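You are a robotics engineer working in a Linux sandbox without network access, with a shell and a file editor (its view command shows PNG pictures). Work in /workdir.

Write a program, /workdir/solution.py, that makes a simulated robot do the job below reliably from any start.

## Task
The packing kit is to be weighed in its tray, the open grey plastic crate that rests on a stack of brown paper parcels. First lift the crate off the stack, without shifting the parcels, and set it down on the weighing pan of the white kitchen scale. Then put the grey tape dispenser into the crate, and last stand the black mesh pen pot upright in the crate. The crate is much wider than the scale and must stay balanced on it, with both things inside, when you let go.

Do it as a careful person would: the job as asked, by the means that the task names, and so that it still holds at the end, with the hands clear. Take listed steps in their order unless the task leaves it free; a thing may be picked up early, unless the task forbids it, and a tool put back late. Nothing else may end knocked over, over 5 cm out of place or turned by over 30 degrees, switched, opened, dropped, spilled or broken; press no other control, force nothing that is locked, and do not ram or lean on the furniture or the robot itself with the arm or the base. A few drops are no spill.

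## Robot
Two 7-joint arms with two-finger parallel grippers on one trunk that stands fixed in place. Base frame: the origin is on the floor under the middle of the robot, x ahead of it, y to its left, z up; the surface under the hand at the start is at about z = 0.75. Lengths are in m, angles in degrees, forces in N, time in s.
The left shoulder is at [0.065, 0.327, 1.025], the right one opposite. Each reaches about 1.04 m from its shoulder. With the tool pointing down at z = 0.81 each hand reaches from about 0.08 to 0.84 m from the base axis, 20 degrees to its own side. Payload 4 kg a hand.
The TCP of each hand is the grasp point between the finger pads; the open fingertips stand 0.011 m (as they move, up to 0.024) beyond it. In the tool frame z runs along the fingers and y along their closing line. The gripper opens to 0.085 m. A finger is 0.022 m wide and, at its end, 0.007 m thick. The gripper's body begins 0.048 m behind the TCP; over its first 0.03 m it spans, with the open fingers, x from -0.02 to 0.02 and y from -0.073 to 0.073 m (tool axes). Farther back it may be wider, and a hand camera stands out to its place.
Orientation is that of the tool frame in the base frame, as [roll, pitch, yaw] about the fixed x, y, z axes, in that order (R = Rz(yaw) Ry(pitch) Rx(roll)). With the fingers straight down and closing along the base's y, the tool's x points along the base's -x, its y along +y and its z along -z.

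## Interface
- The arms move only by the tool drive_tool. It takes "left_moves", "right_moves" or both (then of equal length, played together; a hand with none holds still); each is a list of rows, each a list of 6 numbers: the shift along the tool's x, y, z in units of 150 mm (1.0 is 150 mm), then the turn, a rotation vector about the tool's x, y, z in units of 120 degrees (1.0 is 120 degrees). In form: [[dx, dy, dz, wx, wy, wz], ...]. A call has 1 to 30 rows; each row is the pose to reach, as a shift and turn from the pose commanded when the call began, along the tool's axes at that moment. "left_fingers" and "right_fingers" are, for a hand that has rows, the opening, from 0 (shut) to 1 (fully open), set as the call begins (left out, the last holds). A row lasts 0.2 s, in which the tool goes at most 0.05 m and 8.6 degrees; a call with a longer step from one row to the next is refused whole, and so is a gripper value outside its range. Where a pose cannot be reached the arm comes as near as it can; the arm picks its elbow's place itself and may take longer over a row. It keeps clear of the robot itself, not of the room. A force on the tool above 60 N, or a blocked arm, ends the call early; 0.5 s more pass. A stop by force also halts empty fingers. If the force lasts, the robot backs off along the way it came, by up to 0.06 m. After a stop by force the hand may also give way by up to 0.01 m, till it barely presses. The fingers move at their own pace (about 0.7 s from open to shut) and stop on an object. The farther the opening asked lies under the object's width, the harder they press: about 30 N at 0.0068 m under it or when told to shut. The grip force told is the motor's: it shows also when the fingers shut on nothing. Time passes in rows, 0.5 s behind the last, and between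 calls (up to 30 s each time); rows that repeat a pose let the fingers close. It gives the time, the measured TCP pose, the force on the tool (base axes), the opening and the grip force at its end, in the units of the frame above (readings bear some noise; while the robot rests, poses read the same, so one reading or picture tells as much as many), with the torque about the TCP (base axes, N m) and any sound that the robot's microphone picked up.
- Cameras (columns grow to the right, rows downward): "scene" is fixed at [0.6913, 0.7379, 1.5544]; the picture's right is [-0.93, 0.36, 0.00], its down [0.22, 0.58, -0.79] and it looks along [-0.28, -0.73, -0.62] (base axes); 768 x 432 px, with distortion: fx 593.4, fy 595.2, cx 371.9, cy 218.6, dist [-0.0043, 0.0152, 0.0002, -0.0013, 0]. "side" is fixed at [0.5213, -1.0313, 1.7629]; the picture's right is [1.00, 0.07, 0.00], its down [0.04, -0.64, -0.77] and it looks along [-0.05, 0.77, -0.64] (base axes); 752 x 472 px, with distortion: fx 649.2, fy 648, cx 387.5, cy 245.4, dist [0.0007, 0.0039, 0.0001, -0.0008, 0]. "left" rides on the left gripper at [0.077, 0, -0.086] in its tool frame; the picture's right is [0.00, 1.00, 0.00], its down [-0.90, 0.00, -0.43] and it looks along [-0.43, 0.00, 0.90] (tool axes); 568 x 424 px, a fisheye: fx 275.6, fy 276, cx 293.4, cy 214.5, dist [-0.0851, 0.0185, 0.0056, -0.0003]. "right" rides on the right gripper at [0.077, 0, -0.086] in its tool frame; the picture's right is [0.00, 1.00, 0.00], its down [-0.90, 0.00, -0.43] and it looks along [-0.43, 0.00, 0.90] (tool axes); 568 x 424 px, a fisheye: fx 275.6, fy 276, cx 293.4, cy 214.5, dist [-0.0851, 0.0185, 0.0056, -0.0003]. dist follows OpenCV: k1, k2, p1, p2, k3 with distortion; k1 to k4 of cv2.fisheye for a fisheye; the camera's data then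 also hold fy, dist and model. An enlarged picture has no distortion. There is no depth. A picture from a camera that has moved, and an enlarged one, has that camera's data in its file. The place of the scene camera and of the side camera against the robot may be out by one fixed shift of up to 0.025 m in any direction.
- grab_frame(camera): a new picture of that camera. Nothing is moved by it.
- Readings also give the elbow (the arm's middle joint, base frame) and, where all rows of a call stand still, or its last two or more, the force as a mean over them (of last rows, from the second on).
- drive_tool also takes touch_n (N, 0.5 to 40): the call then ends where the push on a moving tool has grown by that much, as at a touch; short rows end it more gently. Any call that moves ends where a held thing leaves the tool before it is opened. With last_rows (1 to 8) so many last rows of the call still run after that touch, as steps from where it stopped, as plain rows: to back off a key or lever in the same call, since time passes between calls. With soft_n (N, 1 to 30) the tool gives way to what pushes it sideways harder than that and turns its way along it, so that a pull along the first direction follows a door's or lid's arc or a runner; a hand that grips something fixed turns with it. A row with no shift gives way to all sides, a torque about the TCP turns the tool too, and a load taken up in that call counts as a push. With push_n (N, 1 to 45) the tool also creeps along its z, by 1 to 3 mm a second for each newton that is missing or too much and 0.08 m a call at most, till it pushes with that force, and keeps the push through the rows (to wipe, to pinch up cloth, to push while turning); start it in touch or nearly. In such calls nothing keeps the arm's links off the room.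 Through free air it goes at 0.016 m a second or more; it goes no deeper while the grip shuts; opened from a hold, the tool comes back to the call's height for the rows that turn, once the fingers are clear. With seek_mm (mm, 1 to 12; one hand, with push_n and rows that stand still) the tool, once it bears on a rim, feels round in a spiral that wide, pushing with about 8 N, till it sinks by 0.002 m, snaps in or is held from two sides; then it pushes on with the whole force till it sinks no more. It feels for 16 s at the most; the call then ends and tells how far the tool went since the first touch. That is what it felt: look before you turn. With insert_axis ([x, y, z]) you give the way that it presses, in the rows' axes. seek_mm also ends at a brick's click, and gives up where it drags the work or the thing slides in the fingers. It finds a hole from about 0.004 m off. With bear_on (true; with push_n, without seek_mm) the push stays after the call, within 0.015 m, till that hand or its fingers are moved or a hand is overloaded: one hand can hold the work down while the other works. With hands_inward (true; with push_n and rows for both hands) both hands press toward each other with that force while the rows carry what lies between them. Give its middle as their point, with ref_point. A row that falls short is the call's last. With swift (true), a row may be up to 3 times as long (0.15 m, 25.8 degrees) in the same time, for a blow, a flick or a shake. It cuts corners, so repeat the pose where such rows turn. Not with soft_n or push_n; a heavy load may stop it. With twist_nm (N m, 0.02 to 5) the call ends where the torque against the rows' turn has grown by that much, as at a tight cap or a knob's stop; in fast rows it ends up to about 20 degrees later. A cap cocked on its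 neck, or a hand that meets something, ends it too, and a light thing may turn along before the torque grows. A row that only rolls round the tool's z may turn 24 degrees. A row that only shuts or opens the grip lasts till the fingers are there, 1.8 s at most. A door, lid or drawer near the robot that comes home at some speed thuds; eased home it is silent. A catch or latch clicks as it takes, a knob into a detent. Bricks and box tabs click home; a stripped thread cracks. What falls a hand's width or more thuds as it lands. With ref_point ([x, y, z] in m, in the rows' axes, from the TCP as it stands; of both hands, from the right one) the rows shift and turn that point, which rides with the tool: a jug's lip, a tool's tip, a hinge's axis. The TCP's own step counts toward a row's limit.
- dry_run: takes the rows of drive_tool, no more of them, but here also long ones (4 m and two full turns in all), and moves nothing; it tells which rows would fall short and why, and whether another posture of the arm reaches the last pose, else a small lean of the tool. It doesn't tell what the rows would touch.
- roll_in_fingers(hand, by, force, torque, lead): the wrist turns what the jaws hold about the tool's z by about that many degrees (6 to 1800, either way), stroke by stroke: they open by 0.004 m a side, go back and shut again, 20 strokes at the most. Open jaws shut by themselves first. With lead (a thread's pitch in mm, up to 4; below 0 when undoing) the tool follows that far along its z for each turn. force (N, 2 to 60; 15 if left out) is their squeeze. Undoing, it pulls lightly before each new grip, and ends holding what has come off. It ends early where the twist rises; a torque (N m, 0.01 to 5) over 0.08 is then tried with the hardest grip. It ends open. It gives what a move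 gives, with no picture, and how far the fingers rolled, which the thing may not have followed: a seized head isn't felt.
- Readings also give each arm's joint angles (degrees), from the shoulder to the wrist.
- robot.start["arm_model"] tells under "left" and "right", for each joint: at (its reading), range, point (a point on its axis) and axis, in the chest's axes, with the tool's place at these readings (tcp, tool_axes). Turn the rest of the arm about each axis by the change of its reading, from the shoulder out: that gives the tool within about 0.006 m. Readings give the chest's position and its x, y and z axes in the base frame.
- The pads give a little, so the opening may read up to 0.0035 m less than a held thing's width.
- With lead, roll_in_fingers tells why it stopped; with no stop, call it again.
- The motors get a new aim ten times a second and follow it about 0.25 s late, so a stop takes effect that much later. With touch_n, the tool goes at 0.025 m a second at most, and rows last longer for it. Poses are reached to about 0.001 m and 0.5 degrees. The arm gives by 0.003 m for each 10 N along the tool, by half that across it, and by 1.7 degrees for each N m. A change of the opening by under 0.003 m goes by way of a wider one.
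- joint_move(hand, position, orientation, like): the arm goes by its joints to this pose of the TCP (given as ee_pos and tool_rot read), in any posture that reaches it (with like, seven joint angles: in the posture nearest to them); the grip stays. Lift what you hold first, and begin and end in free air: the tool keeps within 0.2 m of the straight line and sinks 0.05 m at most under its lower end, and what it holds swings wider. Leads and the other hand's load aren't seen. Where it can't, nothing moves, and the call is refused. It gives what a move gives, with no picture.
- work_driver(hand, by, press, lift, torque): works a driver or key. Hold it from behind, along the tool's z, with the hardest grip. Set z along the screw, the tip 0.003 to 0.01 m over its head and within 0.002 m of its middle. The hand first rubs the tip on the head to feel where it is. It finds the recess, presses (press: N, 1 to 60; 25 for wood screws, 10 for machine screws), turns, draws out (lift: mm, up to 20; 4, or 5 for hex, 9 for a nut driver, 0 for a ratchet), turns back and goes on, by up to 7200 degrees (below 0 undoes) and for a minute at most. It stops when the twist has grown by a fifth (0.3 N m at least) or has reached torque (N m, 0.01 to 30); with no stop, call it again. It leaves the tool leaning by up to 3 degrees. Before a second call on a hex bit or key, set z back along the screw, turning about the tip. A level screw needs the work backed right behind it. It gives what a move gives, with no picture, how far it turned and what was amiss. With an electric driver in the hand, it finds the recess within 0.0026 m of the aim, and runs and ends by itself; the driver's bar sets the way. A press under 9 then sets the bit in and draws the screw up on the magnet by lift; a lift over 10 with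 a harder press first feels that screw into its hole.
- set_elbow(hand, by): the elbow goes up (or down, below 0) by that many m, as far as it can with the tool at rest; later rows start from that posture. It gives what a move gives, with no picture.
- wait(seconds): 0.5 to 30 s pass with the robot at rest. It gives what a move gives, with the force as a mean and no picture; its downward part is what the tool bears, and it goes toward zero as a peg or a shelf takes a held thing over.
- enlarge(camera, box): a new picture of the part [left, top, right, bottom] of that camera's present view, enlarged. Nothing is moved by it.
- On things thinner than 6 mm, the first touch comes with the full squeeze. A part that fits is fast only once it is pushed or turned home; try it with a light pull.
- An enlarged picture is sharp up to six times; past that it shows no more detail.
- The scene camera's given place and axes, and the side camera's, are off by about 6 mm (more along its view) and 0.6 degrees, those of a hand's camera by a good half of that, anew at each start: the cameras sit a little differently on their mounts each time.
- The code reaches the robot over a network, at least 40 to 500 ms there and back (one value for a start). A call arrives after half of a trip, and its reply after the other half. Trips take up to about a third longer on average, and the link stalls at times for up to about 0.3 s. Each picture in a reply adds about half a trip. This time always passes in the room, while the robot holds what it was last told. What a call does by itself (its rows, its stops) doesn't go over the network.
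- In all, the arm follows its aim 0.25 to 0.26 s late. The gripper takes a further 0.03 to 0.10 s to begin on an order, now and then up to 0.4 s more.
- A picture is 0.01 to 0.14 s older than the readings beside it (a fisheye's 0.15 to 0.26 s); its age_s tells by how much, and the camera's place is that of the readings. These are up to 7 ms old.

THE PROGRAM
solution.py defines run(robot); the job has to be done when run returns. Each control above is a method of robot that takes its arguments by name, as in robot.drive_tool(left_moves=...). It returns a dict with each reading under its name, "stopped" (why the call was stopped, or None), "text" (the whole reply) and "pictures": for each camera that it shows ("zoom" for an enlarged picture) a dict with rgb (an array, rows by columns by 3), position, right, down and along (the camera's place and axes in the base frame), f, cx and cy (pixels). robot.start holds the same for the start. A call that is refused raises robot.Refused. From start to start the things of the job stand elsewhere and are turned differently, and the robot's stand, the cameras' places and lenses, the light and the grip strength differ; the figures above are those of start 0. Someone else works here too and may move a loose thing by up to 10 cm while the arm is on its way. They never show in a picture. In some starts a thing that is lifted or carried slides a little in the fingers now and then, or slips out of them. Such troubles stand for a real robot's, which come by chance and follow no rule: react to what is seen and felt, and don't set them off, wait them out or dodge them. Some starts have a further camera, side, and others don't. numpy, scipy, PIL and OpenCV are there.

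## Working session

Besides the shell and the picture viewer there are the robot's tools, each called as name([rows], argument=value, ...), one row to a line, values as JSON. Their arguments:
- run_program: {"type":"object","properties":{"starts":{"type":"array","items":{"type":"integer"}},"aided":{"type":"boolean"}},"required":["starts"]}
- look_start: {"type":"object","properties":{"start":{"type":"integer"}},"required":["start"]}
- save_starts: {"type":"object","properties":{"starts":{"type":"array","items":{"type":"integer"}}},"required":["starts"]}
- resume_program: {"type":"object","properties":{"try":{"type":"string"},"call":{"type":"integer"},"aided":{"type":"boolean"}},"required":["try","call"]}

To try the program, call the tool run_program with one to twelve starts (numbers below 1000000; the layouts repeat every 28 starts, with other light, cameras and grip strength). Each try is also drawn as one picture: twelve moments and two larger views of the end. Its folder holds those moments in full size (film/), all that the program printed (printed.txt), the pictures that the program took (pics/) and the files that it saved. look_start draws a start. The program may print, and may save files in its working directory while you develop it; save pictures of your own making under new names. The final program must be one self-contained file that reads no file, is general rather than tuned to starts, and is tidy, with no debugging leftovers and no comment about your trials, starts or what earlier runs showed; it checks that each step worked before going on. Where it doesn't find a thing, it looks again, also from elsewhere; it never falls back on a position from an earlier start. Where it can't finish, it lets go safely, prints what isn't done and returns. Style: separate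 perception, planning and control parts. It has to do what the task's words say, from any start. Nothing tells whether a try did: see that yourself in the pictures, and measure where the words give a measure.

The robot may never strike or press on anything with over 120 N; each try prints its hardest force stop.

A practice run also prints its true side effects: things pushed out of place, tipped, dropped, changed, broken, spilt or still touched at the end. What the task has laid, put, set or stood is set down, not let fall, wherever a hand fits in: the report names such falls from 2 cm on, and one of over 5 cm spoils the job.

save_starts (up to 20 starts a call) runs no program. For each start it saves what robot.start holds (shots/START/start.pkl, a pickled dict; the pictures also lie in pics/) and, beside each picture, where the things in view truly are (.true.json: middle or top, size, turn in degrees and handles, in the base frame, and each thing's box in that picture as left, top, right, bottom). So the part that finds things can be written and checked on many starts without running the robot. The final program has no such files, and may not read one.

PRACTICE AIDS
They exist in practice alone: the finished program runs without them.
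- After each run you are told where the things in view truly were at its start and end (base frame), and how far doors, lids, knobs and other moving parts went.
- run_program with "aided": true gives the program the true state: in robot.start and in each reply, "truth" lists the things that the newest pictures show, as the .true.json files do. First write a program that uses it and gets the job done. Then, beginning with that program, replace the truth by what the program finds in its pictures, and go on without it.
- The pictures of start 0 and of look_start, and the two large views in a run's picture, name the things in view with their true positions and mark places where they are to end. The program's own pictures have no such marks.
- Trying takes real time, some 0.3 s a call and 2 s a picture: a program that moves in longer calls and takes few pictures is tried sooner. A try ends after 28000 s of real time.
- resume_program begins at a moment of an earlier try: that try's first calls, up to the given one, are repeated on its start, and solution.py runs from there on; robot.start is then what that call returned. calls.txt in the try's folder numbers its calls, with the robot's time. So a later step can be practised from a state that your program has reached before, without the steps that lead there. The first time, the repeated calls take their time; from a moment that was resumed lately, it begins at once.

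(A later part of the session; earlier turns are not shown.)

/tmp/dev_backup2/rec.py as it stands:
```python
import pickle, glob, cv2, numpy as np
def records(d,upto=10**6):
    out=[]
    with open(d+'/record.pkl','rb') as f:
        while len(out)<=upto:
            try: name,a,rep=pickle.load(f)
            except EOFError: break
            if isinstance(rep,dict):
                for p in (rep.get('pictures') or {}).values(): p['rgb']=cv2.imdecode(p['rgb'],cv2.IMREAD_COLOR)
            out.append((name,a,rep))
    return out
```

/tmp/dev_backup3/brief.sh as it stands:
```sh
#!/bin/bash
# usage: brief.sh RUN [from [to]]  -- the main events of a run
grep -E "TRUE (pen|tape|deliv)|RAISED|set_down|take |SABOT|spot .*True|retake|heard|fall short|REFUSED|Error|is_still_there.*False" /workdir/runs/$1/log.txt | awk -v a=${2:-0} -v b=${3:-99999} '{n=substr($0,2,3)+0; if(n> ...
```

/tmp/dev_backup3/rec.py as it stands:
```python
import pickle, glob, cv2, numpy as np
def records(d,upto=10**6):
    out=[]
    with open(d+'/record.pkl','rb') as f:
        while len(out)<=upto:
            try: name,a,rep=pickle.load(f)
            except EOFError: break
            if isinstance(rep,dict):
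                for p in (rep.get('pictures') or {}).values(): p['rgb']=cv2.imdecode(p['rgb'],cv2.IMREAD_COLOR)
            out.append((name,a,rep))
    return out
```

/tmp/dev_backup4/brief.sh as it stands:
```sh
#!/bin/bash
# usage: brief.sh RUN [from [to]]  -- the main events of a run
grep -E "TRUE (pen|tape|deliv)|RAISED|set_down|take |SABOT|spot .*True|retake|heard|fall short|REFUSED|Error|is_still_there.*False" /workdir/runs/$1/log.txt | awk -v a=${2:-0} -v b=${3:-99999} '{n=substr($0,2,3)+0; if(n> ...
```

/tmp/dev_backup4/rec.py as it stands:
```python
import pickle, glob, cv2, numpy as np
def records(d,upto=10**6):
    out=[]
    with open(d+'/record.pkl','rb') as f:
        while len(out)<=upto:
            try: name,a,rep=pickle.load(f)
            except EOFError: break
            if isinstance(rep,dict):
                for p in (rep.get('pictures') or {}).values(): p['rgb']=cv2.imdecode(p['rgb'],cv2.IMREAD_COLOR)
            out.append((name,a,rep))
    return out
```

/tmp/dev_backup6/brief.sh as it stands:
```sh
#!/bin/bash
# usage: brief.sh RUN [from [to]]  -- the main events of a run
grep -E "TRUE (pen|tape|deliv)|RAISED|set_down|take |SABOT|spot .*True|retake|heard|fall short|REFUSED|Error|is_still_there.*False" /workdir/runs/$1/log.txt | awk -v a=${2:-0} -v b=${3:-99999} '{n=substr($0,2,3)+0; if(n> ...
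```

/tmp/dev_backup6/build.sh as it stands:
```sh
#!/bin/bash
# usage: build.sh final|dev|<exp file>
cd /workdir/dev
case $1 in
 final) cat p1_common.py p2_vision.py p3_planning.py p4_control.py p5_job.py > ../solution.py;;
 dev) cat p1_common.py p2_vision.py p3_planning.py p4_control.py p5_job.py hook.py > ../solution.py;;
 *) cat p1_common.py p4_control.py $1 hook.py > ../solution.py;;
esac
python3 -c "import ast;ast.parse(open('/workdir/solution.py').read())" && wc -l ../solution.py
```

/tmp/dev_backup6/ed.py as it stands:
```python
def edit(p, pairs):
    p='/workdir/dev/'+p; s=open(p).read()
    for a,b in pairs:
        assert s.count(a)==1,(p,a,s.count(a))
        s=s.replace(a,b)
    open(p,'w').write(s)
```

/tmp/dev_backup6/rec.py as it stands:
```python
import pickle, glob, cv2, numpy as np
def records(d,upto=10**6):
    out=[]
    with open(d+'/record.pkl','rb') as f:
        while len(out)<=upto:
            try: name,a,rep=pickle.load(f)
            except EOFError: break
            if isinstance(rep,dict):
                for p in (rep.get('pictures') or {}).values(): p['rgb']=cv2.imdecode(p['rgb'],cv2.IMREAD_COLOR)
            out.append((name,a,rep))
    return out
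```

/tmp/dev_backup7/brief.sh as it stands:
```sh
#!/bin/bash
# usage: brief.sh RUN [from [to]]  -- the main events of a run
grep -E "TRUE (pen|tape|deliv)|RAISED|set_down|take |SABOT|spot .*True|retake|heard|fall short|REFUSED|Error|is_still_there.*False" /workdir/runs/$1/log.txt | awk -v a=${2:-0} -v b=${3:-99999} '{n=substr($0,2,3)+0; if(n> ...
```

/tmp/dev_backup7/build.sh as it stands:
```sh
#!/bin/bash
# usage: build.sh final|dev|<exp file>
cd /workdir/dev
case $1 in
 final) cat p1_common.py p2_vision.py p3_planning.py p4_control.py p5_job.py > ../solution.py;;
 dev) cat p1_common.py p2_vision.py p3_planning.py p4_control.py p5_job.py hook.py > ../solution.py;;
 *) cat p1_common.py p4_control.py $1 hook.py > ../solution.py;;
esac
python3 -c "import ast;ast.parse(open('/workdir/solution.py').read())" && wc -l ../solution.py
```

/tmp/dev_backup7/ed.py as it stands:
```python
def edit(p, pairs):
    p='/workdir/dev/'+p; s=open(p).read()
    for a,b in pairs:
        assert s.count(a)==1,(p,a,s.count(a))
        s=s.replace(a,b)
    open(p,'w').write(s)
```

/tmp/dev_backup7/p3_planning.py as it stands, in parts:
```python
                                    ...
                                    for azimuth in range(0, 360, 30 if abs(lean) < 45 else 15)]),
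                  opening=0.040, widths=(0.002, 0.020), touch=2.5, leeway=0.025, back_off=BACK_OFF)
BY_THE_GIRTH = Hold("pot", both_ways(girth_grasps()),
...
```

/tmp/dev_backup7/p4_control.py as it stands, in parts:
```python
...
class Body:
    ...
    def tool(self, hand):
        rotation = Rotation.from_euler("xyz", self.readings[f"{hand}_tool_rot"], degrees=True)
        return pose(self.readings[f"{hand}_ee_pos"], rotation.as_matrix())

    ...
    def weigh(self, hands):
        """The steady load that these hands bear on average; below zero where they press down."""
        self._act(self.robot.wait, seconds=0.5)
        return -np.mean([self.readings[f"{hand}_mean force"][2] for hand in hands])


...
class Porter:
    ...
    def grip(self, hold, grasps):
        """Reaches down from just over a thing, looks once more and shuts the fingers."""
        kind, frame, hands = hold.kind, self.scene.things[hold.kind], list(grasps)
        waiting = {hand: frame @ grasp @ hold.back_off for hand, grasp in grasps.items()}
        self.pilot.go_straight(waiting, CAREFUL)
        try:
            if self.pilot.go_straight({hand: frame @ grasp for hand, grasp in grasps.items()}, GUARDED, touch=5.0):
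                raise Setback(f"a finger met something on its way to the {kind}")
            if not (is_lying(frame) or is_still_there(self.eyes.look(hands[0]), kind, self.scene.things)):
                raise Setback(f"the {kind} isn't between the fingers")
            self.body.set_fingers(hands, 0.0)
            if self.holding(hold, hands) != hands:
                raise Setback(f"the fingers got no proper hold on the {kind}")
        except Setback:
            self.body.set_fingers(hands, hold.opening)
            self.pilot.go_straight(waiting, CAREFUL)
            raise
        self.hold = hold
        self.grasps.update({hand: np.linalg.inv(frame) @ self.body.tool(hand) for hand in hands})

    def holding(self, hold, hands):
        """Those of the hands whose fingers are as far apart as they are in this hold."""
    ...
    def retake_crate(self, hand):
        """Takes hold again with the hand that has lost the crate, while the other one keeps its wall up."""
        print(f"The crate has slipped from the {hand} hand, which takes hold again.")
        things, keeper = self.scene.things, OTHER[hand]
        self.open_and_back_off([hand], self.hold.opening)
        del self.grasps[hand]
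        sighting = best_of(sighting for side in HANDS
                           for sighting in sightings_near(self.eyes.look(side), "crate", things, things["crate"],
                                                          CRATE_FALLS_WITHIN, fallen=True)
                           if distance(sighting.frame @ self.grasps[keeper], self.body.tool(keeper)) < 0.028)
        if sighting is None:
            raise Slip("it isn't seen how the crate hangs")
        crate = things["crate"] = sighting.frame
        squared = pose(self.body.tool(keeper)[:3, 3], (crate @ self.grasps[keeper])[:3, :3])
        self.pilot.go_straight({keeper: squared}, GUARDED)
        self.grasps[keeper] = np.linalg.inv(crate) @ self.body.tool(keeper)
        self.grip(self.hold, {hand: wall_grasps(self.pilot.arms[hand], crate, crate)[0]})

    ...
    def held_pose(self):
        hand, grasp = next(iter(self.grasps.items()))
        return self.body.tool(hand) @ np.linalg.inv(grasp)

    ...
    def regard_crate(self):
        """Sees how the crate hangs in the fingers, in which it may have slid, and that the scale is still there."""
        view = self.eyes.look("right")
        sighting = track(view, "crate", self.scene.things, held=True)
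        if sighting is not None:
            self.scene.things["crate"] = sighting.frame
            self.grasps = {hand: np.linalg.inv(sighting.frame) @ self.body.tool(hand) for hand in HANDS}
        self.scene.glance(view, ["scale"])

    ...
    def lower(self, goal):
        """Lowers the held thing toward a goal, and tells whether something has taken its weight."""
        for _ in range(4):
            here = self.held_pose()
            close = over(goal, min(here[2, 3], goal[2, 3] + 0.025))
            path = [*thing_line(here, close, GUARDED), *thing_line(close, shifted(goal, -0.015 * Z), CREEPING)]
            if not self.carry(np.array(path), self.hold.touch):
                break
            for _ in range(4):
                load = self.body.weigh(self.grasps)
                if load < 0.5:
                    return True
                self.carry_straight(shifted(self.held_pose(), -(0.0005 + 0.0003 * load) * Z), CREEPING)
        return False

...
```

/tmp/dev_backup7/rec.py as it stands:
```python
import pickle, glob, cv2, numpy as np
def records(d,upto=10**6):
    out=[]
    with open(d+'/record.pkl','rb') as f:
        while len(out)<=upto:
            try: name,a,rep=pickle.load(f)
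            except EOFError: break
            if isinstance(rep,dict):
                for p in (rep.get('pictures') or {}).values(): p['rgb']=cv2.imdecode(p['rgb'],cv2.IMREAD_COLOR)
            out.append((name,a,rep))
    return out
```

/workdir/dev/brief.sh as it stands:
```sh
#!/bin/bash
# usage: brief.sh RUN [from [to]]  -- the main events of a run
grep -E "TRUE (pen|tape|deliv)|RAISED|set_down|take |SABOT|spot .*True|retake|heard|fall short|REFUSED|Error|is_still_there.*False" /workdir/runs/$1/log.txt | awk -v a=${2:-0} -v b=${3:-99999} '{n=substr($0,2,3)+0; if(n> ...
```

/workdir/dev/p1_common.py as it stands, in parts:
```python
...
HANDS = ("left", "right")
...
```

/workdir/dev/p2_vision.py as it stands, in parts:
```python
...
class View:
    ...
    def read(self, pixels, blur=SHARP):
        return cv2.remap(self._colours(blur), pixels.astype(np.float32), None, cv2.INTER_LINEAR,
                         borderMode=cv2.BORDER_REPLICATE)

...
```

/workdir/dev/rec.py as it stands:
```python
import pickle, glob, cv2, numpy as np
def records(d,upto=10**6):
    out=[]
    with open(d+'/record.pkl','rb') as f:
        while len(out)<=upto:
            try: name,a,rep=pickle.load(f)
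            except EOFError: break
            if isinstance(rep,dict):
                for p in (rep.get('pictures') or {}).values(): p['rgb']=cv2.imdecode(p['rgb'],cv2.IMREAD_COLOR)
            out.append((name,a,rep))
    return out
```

```bash
cd /workdir/dev; cat calls.py | head -20; grep -n -E "lower \(|let_go" ../runs/036_start144/log.txt | head; python3 - <<'EOF'
import re
L=open('/workdir/runs/036_start144/log.txt').read().splitlines()
EOF
```

```text
import sys
exec(open('/workdir/dev/rec.py').read())
R=records('/workdir/runs/'+sys.argv[1]); hands=sys.argv[4:] or ('left','right')
for n in range(int(sys.argv[2]),min(len(R),int(sys.argv[3])+1)):
    name,a,r=R[n]
    if isinstance(r,dict) and 'left_ee_pos' in r:
        print(n,name,[(k,len(v) if isinstance(v,list) else v) for k,v in a.items()],(r['stopped'] or '')[:40])
        for h in hands: print('    ',h[0],r[h+'_ee_pos'],r[h+'_tool_rot'],'F',r[h+'_contact_force'],'T',r[h+'_ft_torque'],r[h+'_width'])
72:[ 31  115.6]     lower (0.7900,0.1500,0.7500 y-30.0 t0.0)
75:[ 33  120.3]     let_go 
112:[ 53  156.6]    lower (0.5628,-0.1007,0.7680 y10.0 t0.0)
123:[ 71  182.7]    let_go 
153:[ 93  239.2]    lower (0.5394,-0.1379,0.7800 y15.0 t0.0)
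158:[100  252.8]    let_go 
177:[117  304.1]    lower (0.5060,-0.0372,0.7800 y-60.0 t0.0)
180:[120  313.5]    let_go 
```

```bash
cd /workdir/dev; python3 - <<'EOF'
import sys
exec(open('/workdir/dev/rec.py').read())
for run,a,b in (('036_start144',53,71),):
  R=records('/workdir/runs/'+run)
  for n in range(a,b+1):
    name,x,r=R[n]
    if isinstance(r,dict) and 'left_ee_pos' in r:
        print(n,name[:5],x.get('touch_n',''),'dz',round(x['left_moves'][-1][2]*150,1) if 'left_moves' in x else '', 'stop' if r['stopped'] else '',*[(r[h+'_ee_pos'][2],r.get(h+'_mean force',r[h+'_contact_force'])[2]) for h in ('left','right')])
EOF
```

```text
53 drive  dz -1.1  (1.0094, -3.77) (1.0062, -3.46)
54 drive 4.0 dz 109.8  (0.8979, -0.7) (0.8929, -7.0)
55 drive 4.0 dz 24.6 stop (0.8957, -1.9) (0.8909, -6.4)
56 wait  dz   (0.8961, -1.92) (0.8904, -5.35)
57 drive  dz 1.6  (0.8957, 0.23) (0.8912, -7.0)
58 wait  dz   (0.8957, 0.09) (0.8913, -7.25)
59 drive  dz 1.6  (0.8953, 2.56) (0.8922, -7.62)
60 wait  dz   (0.8953, 2.6) (0.8923, -7.84)
61 drive  dz 1.3  (0.8951, 4.35) (0.8924, -7.99)
62 wait  dz   (0.8951, 4.18) (0.8924, -7.79)
63 drive  dz 1.0  (0.8951, 6.19) (0.8926, -7.93)
64 drive 4.0 dz 21.9 stop (0.8957, -2.4) (0.8906, -5.9)
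65 wait  dz   (0.896, -1.37) (0.8903, -6.12)
66 drive  dz 1.6  (0.8961, 0.8) (0.8895, -6.68)
67 wait  dz   (0.896, 2.09) (0.8896, -6.38)
68 drive  dz 1.1  (0.8961, 3.6) (0.8893, -6.47)
69 wait  dz   (0.8961, 3.36) (0.8894, -6.45)
70 drive  dz 0.9  (0.8959, 6.25) (0.8897, -6.91)
71 wait  dz   (0.8959, 6.64) (0.8899, -6.65)
```

```bash
cd /workdir/dev; python3 - <<'EOF'
exec(open('ed.py').read())
edit('p4_control.py',[('''        self.grasps.update({hand: np.linalg.inv(frame) @ self.body.tool(hand) for hand in hands})

''','''        self.note_grasps(frame, hands)

    def note_grasps(self, frame, hands):
        """Takes these hands to hold the thing, at this pose, just where they are now."""
        self.grasps.update({hand: np.linalg.inv(frame) @ self.body.tool(hand) for hand in hands})

'''),
('''        self.grasps[keeper] = np.linalg.inv(crate) @ self.body.tool(keeper)
''','''        self.note_grasps(crate, [keeper])
'''),
('''            self.grasps = {hand: np.linalg.inv(sighting.frame) @ self.body.tool(hand) for hand in HANDS}
''','''            self.note_grasps(sighting.frame, HANDS)
'''),
('''            for _ in range(4):
                load = self.body.weigh(self.grasps)
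                if load < 0.5:
                    return True
''','''            for _ in range(8):
                load = self.body.weigh(self.grasps)
                if load < 0.5:
                    return True
                self.note_grasps(self.held_pose(), self.grasps)
''')])
EOF
grep -n "self.grasps" p4_control.py | head -40; ./build.sh dev
```

```text
177:        self.grasps = {}        # for each hand on it, the tool in the thing's frame
213:        self.grasps.update({hand: np.linalg.inv(frame) @ self.body.tool(hand) for hand in hands})
225:        del self.grasps[hand]
229:                           if distance(sighting.frame @ self.grasps[keeper], self.body.tool(keeper)) < 0.028)
233:        squared = pose(self.body.tool(keeper)[:3, 3], (crate @ self.grasps[keeper])[:3, :3])
240:        holding = self.holding(self.hold, self.grasps)
244:        if self.hold is BY_THE_BODY and self.holding(BY_THE_ROLL, self.grasps):
247:            self.grasps = {hand: grasp @ pose(-ROLL_SLIDE * Z) for hand, grasp in self.grasps.items()}
254:        hand, grasp = next(iter(self.grasps.items()))
260:            touched = self.body.follow({hand: frames @ grasp for hand, grasp in self.grasps.items()}, touch)
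263:        if len(self.holding(self.hold, self.grasps)) < len(self.grasps):
271:        (hand, grasp), = self.grasps.items()
309:                load = self.body.weigh(self.grasps)
312:                self.note_grasps(self.held_pose(), self.grasps)
323:                self.let_go(list(self.grasps))
340:                if self.holding(self.hold, self.grasps) == list(self.grasps):
352:            self.hold, self.grasps = None, {}
358:        kind, hands = self.hold.kind, list(self.grasps)
359:        self.grasps = {hand: self.grasps[hand] for hand in hands if 0.002 <= self.body.opening(hand) <= 0.083}
360:        if self.grasps:
2307 ../solution.py
```

run_program(starts=[155,144,126,164,165,166,167], aided=true)

```text
start 155: the program ran to its end; ended at 413 s after 137 calls; force stops 0; side effects: none; picture: runs/038_start155/film.png
truly, at the start (base frame, m): delivery crate middle [0.46, 0.3, 0.92], turned -90.0 degrees; kitchen scale pan top [0.508, -0.1, 0.768], turned -90.0 degrees; tape dispenser middle [0.374, -0.541, 0.786], turned -13.0 degrees; crate top [0.46, 0.3, 0.872], turned -90.0 degrees; pen pot middle [0.703, 0.098, 0.799], turned -163.0 degrees; wrapped pack of box blanks middle [0.46, 0.3, 0.832], turned -90.0 degrees; wrapped pack of box blanks middle [0.46, 0.3, 0.777], turned -90.0 degrees; kitchen scale tare button middle [0.404, -0.155, 0.769], slid to -0.0 (shut 0.0, open 0.002); kitchen scale middle [0.49, -0.1, 0.759], turned -90.0 degrees
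truly, at the end (base frame, m): delivery crate middle [0.56, -0.103, 0.828], turned -80.0 degrees; kitchen scale pan top [0.508, -0.1, 0.768], turned -90.0 degrees; tape dispenser middle [0.517, -0.138, 0.816], turned -45.0 degrees; crate top [0.56, -0.103, 0.78], turned -80.0 degrees; pen pot middle [0.546, -0.014, 0.829], turned 151.0 degrees; wrapped pack of box blanks middle [0.46, 0.3, 0.832], turned -90.0 degrees
truly, parts that move: kitchen scale tare button slides from 0 (shut) to 2 (open) mm: -0 at the start, -0 to -0 on the way, -0 at the end; desk fan vanes turns from 0 (shut) to 180 (open) degrees: -0 at the start, -0 to -0 on the way, -0 at the end; desk fan speed dial turns from 0 (shut) to 120 (open) degrees: 0 at the start, 0 to 0 on the way, 0 at the end; top green box blank tuck flap turns from 90 (shut) to 0 (open) degrees: -0.1 at the start, -0.1 to -0.1 on the way, -0.1 at the end; green box blank tuck flap turns from 90 (shut) to 0 (open) degrees: 0 at the start, 0 to 0 on the way, 0 at the end; top green box blank left dust flap turns from 90 (shut) to 0 (open) degrees: 0 at the start, 0 to 0 on the way, 0 at the end; top green box blank left back hook flap turns from 90 (shut) to 0 (open) degrees: -0 at the start, -0 to -0 on the way, -0 at the end; green box blank left back hook flap turns from 90 (shut) to 0 (open) degrees: -0 at the start, -0 to -0 on the way, -0 at the end
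The pot is set aside first.
Setback: the pot has moved.
The pot is set aside first.
Setback: the held thing slipped out of the fingers.
Done: the kit stands in its crate on the scale.

start 144: the program ran to its end; ended at 316 s after 128 calls; force stops 0; side effects: none; picture: runs/038_start144/film.png
truly, at the start (base frame, m): delivery crate middle [0.46, 0.3, 0.92], turned -90.0 degrees; kitchen scale pan top [0.508, -0.1, 0.768], turned -90.0 degrees; tape dispenser middle [0.389, -0.372, 0.786], turned 14.0 degrees; crate top [0.46, 0.3, 0.872], turned -90.0 degrees; pen pot middle [0.673, 0.058, 0.799], turned -135.0 degrees; wrapped pack of box blanks middle [0.46, 0.3, 0.832], turned -90.0 degrees; wrapped pack of box blanks middle [0.46, 0.3, 0.777], turned -90.0 degrees; kitchen scale tare button middle [0.404, -0.155, 0.769], slid to -0.0 (shut 0.0, open 0.002); kitchen scale middle [0.49, -0.1, 0.759], turned -90.0 degrees
truly, at the end (base frame, m): delivery crate middle [0.563, -0.101, 0.828], turned -80.0 degrees; kitchen scale pan top [0.508, -0.1, 0.768], turned -90.0 degrees; tape dispenser middle [0.536, -0.138, 0.816], turned 15.0 degrees; crate top [0.563, -0.101, 0.78], turned -80.0 degrees; pen pot middle [0.526, -0.04, 0.829], turned -175.0 degrees; wrapped pack of box blanks middle [0.46, 0.3, 0.832], turned -90.0 degrees
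truly, parts that move: kitchen scale tare button slides from 0 (shut) to 2 (open) mm: -0 at the start, -0 to -0 on the way, -0 at the end; desk fan vanes turns from 0 (shut) to 180 (open) degrees: -0 at the start, -0 to -0 on the way, -0 at the end; desk fan speed dial turns from 0 (shut) to 120 (open) degrees: 0 at the start, 0 to 0 on the way, 0 at the end; top green box blank tuck flap turns from 90 (shut) to 0 (open) degrees: -0.1 at the start, -0.1 to -0.1 on the way, -0.1 at the end; green box blank tuck flap turns from 90 (shut) to 0 (open) degrees: 0 at the start, 0 to 0 on the way, 0 at the end; top green box blank left dust flap turns from 90 (shut) to 0 (open) degrees: 0 at the start, 0 to 0 on the way, 0 at the end; top green box blank left back hook flap turns from 90 (shut) to 0 (open) degrees: -0 at the start, -0 to -0 on the way, -0 at the end; green box blank left back hook flap turns from 90 (shut) to 0 (open) degrees: -0 at the start, -0 to -0 on the way, -0 at the end
The pot is set aside first.
Done: the kit stands in its crate on the scale.

start 126: the program ran to its end; ended at 278 s after 87 calls; force stops 0; side effects: none; picture: runs/038_start126/film.png
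truly, at the start (base frame, m): delivery crate middle [0.46, 0.3, 0.92], turned -90.0 degrees; kitchen scale pan top [0.508, -0.1, 0.768], turned -90.0 degrees; tape dispenser middle [0.43, -0.588, 0.786], turned 107.0 degrees; crate top [0.46, 0.3, 0.872], turned -90.0 degrees; pen pot middle [0.746, 0.126, 0.799], turned -13.0 degrees; wrapped pack of box blanks middle [0.46, 0.3, 0.832], turned -90.0 degrees; kitchen scale tare button middle [0.404, -0.155, 0.769], slid to -0.0 (shut 0.0, open 0.002); wrapped pack of box blanks middle [0.46, 0.3, 0.777], turned -90.0 degrees; kitchen scale middle [0.49, -0.1, 0.759], turned -90.0 degrees
truly, at the end (base frame, m): delivery crate middle [0.561, -0.102, 0.828], turned -80.0 degrees; kitchen scale pan top [0.508, -0.1, 0.768], turned -90.0 degrees; tape dispenser middle [0.524, -0.14, 0.816], turned 105.0 degrees; crate top [0.561, -0.102, 0.78], turned -80.0 degrees; pen pot middle [0.603, -0.03, 0.829], turned 0.0 degrees; wrapped pack of box blanks middle [0.46, 0.3, 0.832], turned -90.0 degrees
truly, parts that move: kitchen scale tare button slides from 0 (shut) to 2 (open) mm: -0 at the start, -0 to -0 on the way, -0 at the end; desk fan vanes turns from 0 (shut) to 180 (open) degrees: -0 at the start, -0 to -0 on the way, -0 at the end; desk fan speed dial turns from 0 (shut) to 120 (open) degrees: 0 at the start, 0 to 0 on the way, 0 at the end; top green box blank tuck flap turns from 90 (shut) to 0 (open) degrees: -0.1 at the start, -0.1 to -0.1 on the way, -0.1 at the end; green box blank tuck flap turns from 90 (shut) to 0 (open) degrees: 0 at the start, 0 to 0 on the way, 0 at the end; top green box blank right dust flap turns from 90 (shut) to 0 (open) degrees: -0 at the start, -0 to -0 on the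 way, -0 at the end; green box blank right dust flap turns from 90 (shut) to 0 (open) degrees: -0 at the start, -0 to -0 on the way, -0 at the end; green box blank right dust flap turns from 90 (shut) to 0 (open) degrees: -0 at the start, -0 to -0 on the way, -0 at the end
Done: the kit stands in its crate on the scale.

start 164: the program ran to its end; ended at 370 s after 145 calls; force stops 0; side effects: none; picture: runs/038_start164/film.png
truly, at the start (base frame, m): delivery crate middle [0.41, 0.3, 0.92], turned -90.0 degrees; kitchen scale pan top [0.458, -0.1, 0.768], turned -90.0 degrees; tape dispenser middle [0.343, -0.343, 0.786], turned 16.0 degrees; crate top [0.41, 0.3, 0.872], turned -90.0 degrees; pen pot middle [0.613, 0.153, 0.799], turned -1.0 degrees; wrapped pack of box blanks middle [0.41, 0.3, 0.832], turned -90.0 degrees; wrapped pack of box blanks middle [0.41, 0.3, 0.777], turned -90.0 degrees; kitchen scale tare button middle [0.354, -0.155, 0.769], slid to -0.0 (shut 0.0, open 0.002); top green box blank tuck flap middle [0.598, 0.363, 0.758], turned to -0.1 degrees (shut 90.0, open 0.0); green box blank tuck flap middle [0.595, 0.369, 0.754], turned to 0.0 degrees (shut 90.0, open 0.0); kitchen scale middle [0.44, -0.1, 0.759], turned -90.0 degrees; green box blank tuck flap middle [0.601, 0.376, 0.756], turned to -0.0 degrees (shut 90.0, open 0.0); green box blank tuck flap middle [0.602, 0.396, 0.752], turned to 0.0 degrees (shut 90.0, open 0.0); top green box blank left dust flap middle [0.67, 0.275, 0.758], turned to 0.0 degrees (shut 90.0, open 0.0); top green box blank lid middle [0.668, 0.364, 0.758], turned to 0.0 degrees (shut 90.0, open 0.0); top green box blank right dust flap middle [0.667, 0.453, 0.758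], turned to -0.0 degrees (shut 90.0, open 0.0)
truly, at the end (base frame, m): delivery crate middle [0.513, -0.101, 0.828], turned -79.0 degrees; kitchen scale pan top [0.458, -0.1, 0.768], turned -90.0 degrees; tape dispenser middle [0.487, -0.135, 0.816], turned 15.0 degrees; crate top [0.513, -0.101, 0.78], turned -79.0 degrees; pen pot middle [0.452, -0.036, 0.829], turned 55.0 degrees; wrapped pack of box blanks middle [0.41, 0.3, 0.832], turned -90.0 degrees; ink pad middle [0.549, -0.505, 0.757], turned -90.0 degrees; marker pen middle [0.58, -0.62, 0.759], turned -2.0 degrees; sponge middle [0.58, -0.72, 0.766]
truly, parts that move: kitchen scale tare button slides from 0 (shut) to 2 (open) mm: -0 at the start, -0 to -0 on the way, -0 at the end; top green box blank tuck flap turns from 90 (shut) to 0 (open) degrees: -0.1 at the start, -0.1 to -0.1 on the way, -0.1 at the end; green box blank tuck flap turns from 90 (shut) to 0 (open) degrees: 0 at the start, 0 to 0 on the way, 0 at the end; green box blank tuck flap turns from 90 (shut) to 0 (open) degrees: -0 at the start, -0 to -0 on the way, -0 at the end; green box blank tuck flap turns from 90 (shut) to 0 (open) degrees: 0 at the start, 0 to 0 on the way, 0 at the end; top green box blank left dust flap turns from 90 (shut) to 0 (open) degrees: 0 at the start, 0 to 0 on the way, 0 at the end; top green box blank lid turns from 90 (shut) to 0 (open) degrees: 0 at the start, 0 to 0 on the way, 0 at the end; top green box blank right dust flap turns from 90 (shut) to 0 (open) degrees: -0 at the start, -0 to -0 on the way, -0 at the end
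The dispenser is set aside first.
The pot is set aside first.
Done: the kit stands in its crate on the scale.

start 165: the program ran to its end; ended at 414 s after 187 calls; force stops 0; side effects: none; picture: runs/038_start165/film.png
truly, at the start (base frame, m): delivery crate middle [0.46, 0.3, 0.92], turned -90.0 degrees; kitchen scale pan top [0.508, -0.1, 0.768], turned -90.0 degrees; tape dispenser middle [0.389, -0.372, 0.786], turned 78.0 degrees; crate top [0.46, 0.3, 0.872], turned -90.0 degrees; pen pot middle [0.684, 0.115, 0.799], turned 27.0 degrees; wrapped pack of box blanks middle [0.46, 0.3, 0.832], turned -90.0 degrees; kitchen scale middle [0.49, -0.1, 0.759], turned -90.0 degrees; kitchen scale tare button middle [0.404, -0.155, 0.769], slid to -0.0 (shut 0.0, open 0.002); wrapped pack of box blanks middle [0.46, 0.3, 0.777], turned -90.0 degrees; desk fan vanes middle [0.843, -0.09, 1.015], turned to -0.0 degrees (shut 0.0, open 180.0)
truly, at the end (base frame, m): delivery crate middle [0.561, -0.103, 0.828], turned -80.0 degrees; kitchen scale pan top [0.508, -0.1, 0.768], turned -90.0 degrees; tape dispenser middle [0.522, -0.14, 0.816], turned 76.0 degrees; crate top [0.561, -0.103, 0.78], turned -80.0 degrees; pen pot middle [0.543, 0.0, 0.829], turned -87.0 degrees; wrapped pack of box blanks middle [0.46, 0.3, 0.832], turned -90.0 degrees
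truly, parts that move: kitchen scale tare button slides from 0 (shut) to 2 (open) mm: -0 at the start, -0 to -0 on the way, -0 at the end; desk fan vanes turns from 0 (shut) to 180 (open) degrees: -0 at the start, -0 to -0 on the way, -0 at the end; desk fan speed dial turns from 0 (shut) to 120 (open) degrees: 0 at the start, 0 to 0 on the way, 0 at the end; top green box blank tuck flap turns from 90 (shut) to 0 (open) degrees: -0.1 at the start, -0.1 to -0.1 on the way, -0.1 at the end; green box blank tuck flap turns from 90 (shut) to 0 (open) degrees: 0 at the start, -0.1 to 0 on the way, 0 at the end; ink pad lid turns from 0 (shut) to 180 (open) degrees: 180 at the start, 180 to 180 on the way, 180 at the end; top green box blank left dust flap turns from 90 (shut) to 0 (open) degrees: 0 at the start, 0 to 0 on the way, 0 at the end; top green box blank left back hook flap turns from 90 (shut) to 0 (open) degrees: -0 at the start, -0 to -0 on the way, -0 at the end
The dispenser is set aside first.
The pot is set aside first.
Setback: the held thing slipped out of the fingers.
The pot is set aside first.
Done: the kit stands in its crate on the scale.

start 166: the program ran to its end; ended at 278 s after 93 calls; force stops 0; side effects: none; picture: runs/038_start166/film.png
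truly, at the start (base frame, m): delivery crate middle [0.46, 0.35, 0.92], turned -90.0 degrees; kitchen scale pan top [0.508, -0.05, 0.768], turned -90.0 degrees; tape dispenser middle [0.389, -0.398, 0.786], turned 129.0 degrees; crate top [0.46, 0.35, 0.872], turned -90.0 degrees; pen pot middle [0.871, 0.206, 0.799], turned -103.0 degrees; kitchen scale tare button middle [0.404, -0.105, 0.769], slid to -0.0 (shut 0.0, open 0.002); kitchen scale middle [0.49, -0.05, 0.759], turned -90.0 degrees; wrapped pack of box blanks middle [0.46, 0.35, 0.832], turned -90.0 degrees; wrapped pack of box blanks middle [0.46, 0.35, 0.777], turned -90.0 degrees
truly, at the end (base frame, m): delivery crate middle [0.56, -0.05, 0.828], turned -81.0 degrees; kitchen scale pan top [0.508, -0.05, 0.768], turned -90.0 degrees; tape dispenser middle [0.519, -0.087, 0.816], turned 120.0 degrees; crate top [0.56, -0.05, 0.78], turned -81.0 degrees; pen pot middle [0.559, 0.037, 0.829], turned -104.0 degrees; wrapped pack of box blanks middle [0.46, 0.35, 0.832], turned -90.0 degrees; wrapped pack of box blanks middle [0.46, 0.35, 0.777], turned -90.0 degrees
truly, parts that move: kitchen scale tare button slides from 0 (shut) to 2 (open) mm: -0 at the start, -0 to -0 on the way, -0 at the end; desk fan vanes turns from 0 (shut) to 180 (open) degrees: -0 at the start, -0 to -0 on the way, -0 at the end; top green box blank tuck flap turns from 90 (shut) to 0 (open) degrees: -0.1 at the start, -0.1 to -0.1 on the way, -0.1 at the end; green box blank tuck flap turns from 90 (shut) to 0 (open) degrees: 0 at the start, 0 to 0 on the way, 0 at the end; green box blank tuck flap turns from 90 (shut) to 0 (open) degrees: -0 at the start, -0 to -0 on the way, -0 at the end; green box blank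 tuck flap turns from 90 (shut) to 0 (open) degrees: 0 at the start, 0 to 0 on the way, 0 at the end; green box blank right dust flap turns from 90 (shut) to 0 (open) degrees: -0 at the start, -0 to -0 on the way, -0 at the end; top green box blank right dust flap turns from 90 (shut) to 0 (open) degrees: -0 at the start, -0 to -0 on the way, -0 at the end
Done: the kit stands in its crate on the scale.

start 167: the program ran to its end; ended at 283 s after 108 calls; force stops 0; side effects: none; picture: runs/038_start167/film.png
truly, at the start (base frame, m): delivery crate middle [0.46, 0.25, 0.92], turned -90.0 degrees; kitchen scale pan top [0.508, -0.15, 0.768], turned -90.0 degrees; tape dispenser middle [0.387, -0.601, 0.786], turned 43.0 degrees; crate top [0.46, 0.25, 0.872], turned -90.0 degrees; pen pot middle [0.81, 0.129, 0.799], turned -54.0 degrees; kitchen scale tare button middle [0.404, -0.205, 0.769], slid to -0.0 (shut 0.0, open 0.002); kitchen scale middle [0.49, -0.15, 0.759], turned -90.0 degrees; wrapped pack of box blanks middle [0.46, 0.25, 0.832], turned -90.0 degrees; wrapped pack of box blanks middle [0.46, 0.25, 0.777], turned -90.0 degrees; desk fan vanes middle [0.843, -0.14, 1.015], turned to -0.0 degrees (shut 0.0, open 180.0)
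truly, at the end (base frame, m): delivery crate middle [0.559, -0.15, 0.828], turned -81.0 degrees; kitchen scale pan top [0.508, -0.15, 0.768], turned -90.0 degrees; tape dispenser middle [0.517, -0.187, 0.816], turned 75.0 degrees; crate top [0.559, -0.15, 0.78], turned -81.0 degrees; pen pot middle [0.527, -0.054, 0.829], turned -88.0 degrees; ink pad middle [0.599, -0.555, 0.757], turned -90.0 degrees
truly, parts that move: kitchen scale tare button slides from 0 (shut) to 2 (open) mm: -0 at the start, -0 to -0 on the way, -0 at the end; desk fan vanes turns from 0 (shut) to 180 (open) degrees: -0 at the start, -0 to -0 on the way, -0 at the end; desk fan speed dial turns from 0 (shut) to 120 (open) degrees: 0 at the start, 0 to 0 on the way, 0 at the end; top green box blank tuck flap turns from 90 (shut) to 0 (open) degrees: -0.1 at the start, -0.1 to -0.1 on the way, -0.1 at the end; green box blank tuck flap turns from 90 (shut) to 0 (open) degrees: 0 at the start, 0 to 0 on the way, 0 at the end; top green box blank right dust flap turns from 90 (shut) to 0 (open) degrees: -0 at the start, -0 to -0 on the way, -0 at the end; green box blank right dust flap turns from 90 (shut) to 0 (open) degrees: -0 at the start, -0 to -0 on the way, -0 at the end; green box blank right dust flap turns from 90 (shut) to 0 (open) degrees: -0 at the start, -0 to -0 on the way, -0 at the end
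Setback: the held thing slipped out of the fingers.
Done: the kit stands in its crate on the scale.
```

```bash
cd /workdir/dev; cd /workdir/runs; python3 - <<'EOF'
import glob,re
for f in sorted(glob.glob('038_*/log.txt')):
    out=[]; cur=None; kind=None
    for l in open(f):
        if ' take ' in l and 'RAISED' not in l: kind=l.split('take')[1].strip()
        if re.search(r'\] +lower \(',l): cur=[]; out.append((kind,cur))
        if 'weigh' in l and cur is not None and '->' in l: cur.append(round(float(l.split('->')[1].split()[0]),1))
    print(f[:12],' | '.join(f"{k[0]} {' '.join(map(str,c))}" for k,c in out))
EOF
grep -h -E "RAISED" 038_*/log.txt | sed -E 's/.*RAISED //' | sort | uniq -c; grep -c Traceback 03[68]_*/log.txt | grep -v ":0"; cd ../dev; ./brief.sh 038_start165 40 130 | head -30
```

```text
038_start126 c 3.1 -0.3 | d 5.9 0.2 | p 0.1
038_start144 p -0.3 | c 3.9 3.7 3.7 3.8 3.9 3.9 4.0 3.7 3.6 0.8 -0.1 | d 5.4 1.5 0.5 | p -0.3
038_start155 p -0.1 | c 3.7 0.3 | d 6.1 1.1 0.4 | p -0.2
038_start164 d 6.2 0.4 | p -0.1 | c 3.0 0.8 -1.8 | d 5.5 0.8 1.1 -2.2 | p -0.1
038_start165 d 5.7 0.2 | p 1.1 0.3 | p 0.8 -1.3 | p -0.4 | c 2.8 0.4 | d 5.4 0.9 -2.9 | p 0.1
038_start166 c 3.1 0.9 0.3 | d 5.3 1.8 -2.3 | p -0.1
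038_start167 c 3.6 1.1 -1.7 | d 5.7 -2.5 | p -0.1
      1 Blocked("the pot didn't come to rest where it should")
      5 Setback('the pot has moved')
     13 Slip('the held thing slipped out of the fingers')
[ 40 116.4] set_down (0.850,0.120,0.750 y60.0 t0.0)
[ 54 137.6] set_down RAISED Blocked("the pot didn't come to rest where it should")
[ 54 137.6] set_down (0.685,0.114,0.750 y3.9 t0.0)
[ 57 144.5] bring_thing RAISED Slip('the held thing slipped out of the fingers')
[ 63 155.6] TRUE pen pot [0.682, 0.109, 0.799] 27.0 0
[ 84 162.5] spot pot -> True 2.0s
[ 88 169.6] take pot
[ 96 197.1] set_down (0.820,0.135,0.750 y-60.0 t0.0)
[104 215.3] TRUE pen pot [0.822, 0.132, 0.799] -47.0 0
[105 215.3] take crate
[113 233.0] set_down (0.561,-0.098,0.768 y10.0 t0.0)
[115 235.3] TRUE delivery crate [0.46, 0.3, 0.95] -90.0 0
[117 239.1] TRUE delivery crate [0.51, 0.098, 0.949] -85.0 1
[119 242.1] TRUE delivery crate [0.559, -0.103, 0.948] -80.0 1
```

```bash
cd /workdir/dev; awk '{n=substr($0,2,3)+0; if(n>=33&&n<=58) print}' ../runs/038_start165/log.txt | cut -c1-150 | grep -v -E "track|recognise|look " | head -40; python3 calls.py 038_start165 40 57 left | paste - - | cut -c1-230; ls ../runs/038_start165/film
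```

```text
[ 33   95.9]    take pot
[ 36  108.6]     confirm <view left 36> pot -> None 
[ 36  108.6]     grip pot
[ 39  114.3]      is_still_there <view left 39> pot -> True 
[ 40  116.4]    set_down (0.8500,0.1200,0.7500 y60.0 t0.0)
[ 40  116.4]     bring_thing (0.8500,0.1200,0.7500 y60.0 t0.0)
[ 43  123.8]     lower (0.8500,0.1200,0.7500 y60.0 t0.0)
[ 44  125.0]      ! stopped in row 3 (left hand): the force on the tool changed by as much as was asked; the c []
[ 45  126.1]      weigh  -> 1.0600 
[ 47  128.3]      weigh  -> 0.3300 
[ 48  129.5]     bring_thing (0.8500,0.1200,0.7500 y60.0 t0.0)
[ 49  131.7]     lower (0.8500,0.1200,0.7500 y60.0 t0.0)
[ 50  133.2]      ! stopped in row 5 (left hand): the force on the tool changed by as much as was asked; the c []
[ 51  134.2]      weigh  -> 0.8400 
[ 53  136.5]      weigh  -> -1.2800 
[ 54  137.6]    set_down  RAISED Blocked("the pot didn't come to rest where it should")
[ 54  137.6]    set_down (0.6851,0.1143,0.7500 y3.9 t0.0)
[ 54  137.6]     bring_thing (0.6851,0.1143,0.7500 y3.9 t0.0)
[ 57  144.5]      ! stopped in row 8 (left hand): the held thing left the tool; the commanded pose is now the  []
[ 57  144.5]     bring_thing  RAISED Slip('the held thing slipped out of the fingers')
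[ 57  144.5]    set_down  RAISED Slip('the held thing slipped out of the fingers')
[ 57  144.5]   transfer  RAISED Slip('the held thing slipped out of the fingers')
[ 57  144.5]  set_aside  RAISED Slip('the held thing slipped out of the fingers')
[ 57  144.5] move_crate  RAISED Slip('the held thing slipped out of the fingers')
[ 57  144.5] let_go 
40 drive_tool [('left_moves', 5), ('left_fingers', 0.0)] 	     l [0.7221, 0.1219, 0.8461] [-179.5, -45.1, -86.5] F [0.2, -0.3, 1.4] T [-0.01, -0.07, 0.02] 0.0091
41 drive_tool [('left_moves', 10)] 	     l [0.755, 0.1085, 0.8761] [179.4, -41.6, -74.9] F [0.1, -0.1, -1.3] T [-0.02, -0.02, 0.0] 0.0091
42 drive_tool [('left_moves', 9)] 	     l [0.8235, 0.1146, 0.8756] [-179.1, -40.2, -49.0] F [-0.5, 0.0, -0.8] T [0.0, 0.02, 0.0] 0.0038
43 drive_tool [('left_moves', 9)] 	     l [0.8643, 0.1539, 0.8777] [-179.1, -45.0, -30.8] F [0.1, -0.5, -1.4] T [0.01, -0.02, -0.02] 0.0032
44 drive_tool [('left_moves', 25), ('touch_n', 2.5)] stopped in row 3 (left hand): the force 	     l [0.8646, 0.1548, 0.875] [-179.6, -45.3, -30.3] F [-0.2, -0.5, -0.6] T [0.03, -0.01, -0.01] 0.0032
45 wait [('seconds', 0.5)] 	     l [0.8651, 0.1548, 0.876] [-179.6, -45.4, -30.3] F [0.1, -0.4, -0.9] T [0.05, 0.04, 0.01] 0.0032
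46 drive_tool [('left_moves', 3)] 	     l [0.8642, 0.1552, 0.8748] [-179.6, -45.4, -30.3] F [-0.1, -0.2, -1.3] T [-0.03, 0.01, 0.0] 0.0032
47 wait [('seconds', 0.5)] 	     l [0.8642, 0.1552, 0.8748] [-179.6, -45.4, -30.3] F [0.3, -0.2, -0.4] T [0.05, 0.0, -0.03] 0.0032
48 drive_tool [('left_moves', 3)] 	     l [0.8645, 0.1541, 0.8781] [-178.9, -45.1, -30.8] F [-0.7, 1.5, -1.4] T [0.05, -0.03, 0.0] 0.0032
49 drive_tool [('left_moves', 8)] 	     l [0.865, 0.1552, 0.8762] [-179.5, -45.2, -30.3] F [0.1, 0.0, -1.0] T [0.06, 0.0, 0.0] 0.0032
50 drive_tool [('left_moves', 25), ('touch_n', 2.5)] stopped in row 5 (left hand): the force 	     l [0.8643, 0.154, 0.8708] [-179.8, -44.7, -30.2] F [0.4, 0.4, 0.7] T [0.03, -0.02, -0.01] 0.0032
51 wait [('seconds', 0.5)] 	     l [0.8645, 0.1543, 0.8713] [-179.7, -44.7, -30.2] F [0.3, -0.2, -0.5] T [0.02, 0.04, 0.01] 0.0032
52 drive_tool [('left_moves', 3)] 	     l [0.8647, 0.1546, 0.8713] [-179.8, -44.8, -30.1] F [-0.3, -0.1, 2.1] T [0.0, -0.01, -0.01] 0.0032
53 wait [('seconds', 0.5)] 	     l [0.8644, 0.1545, 0.8711] [-179.8, -44.8, -30.2] F [0.7, 0.4, 1.8] T [0.02, 0.06, -0.03] 0.0032
54 drive_tool [('left_moves', 3)] 	     l [0.8645, 0.1555, 0.8747] [-179.4, -45.2, -30.4] F [0.3, 0.4, -1.0] T [0.02, -0.01, 0.01] 0.0032
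55 drive_tool [('left_moves', 9)] 	     l [0.8329, 0.1216, 0.8752] [-178.8, -41.1, -45.5] F [0.0, -0.4, -0.7] T [0.05, 0.01, 0.0] 0.0032
56 drive_tool [('left_moves', 9)] 	     l [0.7665, 0.1066, 0.8761] [179.8, -41.3, -71.5] F [-0.4, -0.1, -0.7] T [-0.01, -0.05, 0.0] 0.0032
57 drive_tool [('left_moves', 8)] stopped in row 8 (left hand): the held t	     l [0.7209, 0.1203, 0.8766] [-179.8, -44.8, -86.2] F [0.0, 0.9, -1.4] T [0.0, 0.01, -0.03] 0.0
00_0s.png
01_52s.png
02_72s.png
03_96s.png
04_114s.png
05_135s.png
06_163s.png
07_200s.png
08_239s.png
09_301s.png
10_359s.png
11_414s.png
```

```bash
cd /workdir/dev; python3 - <<'EOF'
exec(open('ed.py').read())
edit('p3_planning.py',[("opening=0.040, widths=(0.002, 0.020), touch=2.5, leeway=0.025,","opening=0.040, widths=(0.002, 0.020), touch=2.5, leeway=0.035,")])
EOF
./build.sh final; cp ../solution.py /tmp/final_v4.py; diff /tmp/final_v3.py /tmp/final_v4.py; awk 'length>120' ../solution.py; grep -c -i -E "pickle|truth|open\(" ../solution.py
```

```text
2239 ../solution.py
1256c1256
<                   opening=0.040, widths=(0.002, 0.020), touch=2.5, leeway=0.025, back_off=BACK_OFF)
---
>                   opening=0.040, widths=(0.002, 0.020), touch=2.5, leeway=0.035, back_off=BACK_OFF)
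1809a1810,1813
>         self.note_grasps(frame, hands)
> 
>     def note_grasps(self, frame, hands):
>         """Takes these hands to hold the thing, at this pose, just where they are now."""
1832c1836
<         self.grasps[keeper] = np.linalg.inv(crate) @ self.body.tool(keeper)
---
>         self.note_grasps(crate, [keeper])
1884c1888
<             self.grasps = {hand: np.linalg.inv(sighting.frame) @ self.body.tool(hand) for hand in HANDS}
---
>             self.note_grasps(sighting.frame, HANDS)
1905c1909
<             for _ in range(4):
---
>             for _ in range(8):
1908a1913
>                 self.note_grasps(self.held_pose(), self.grasps)
0
```

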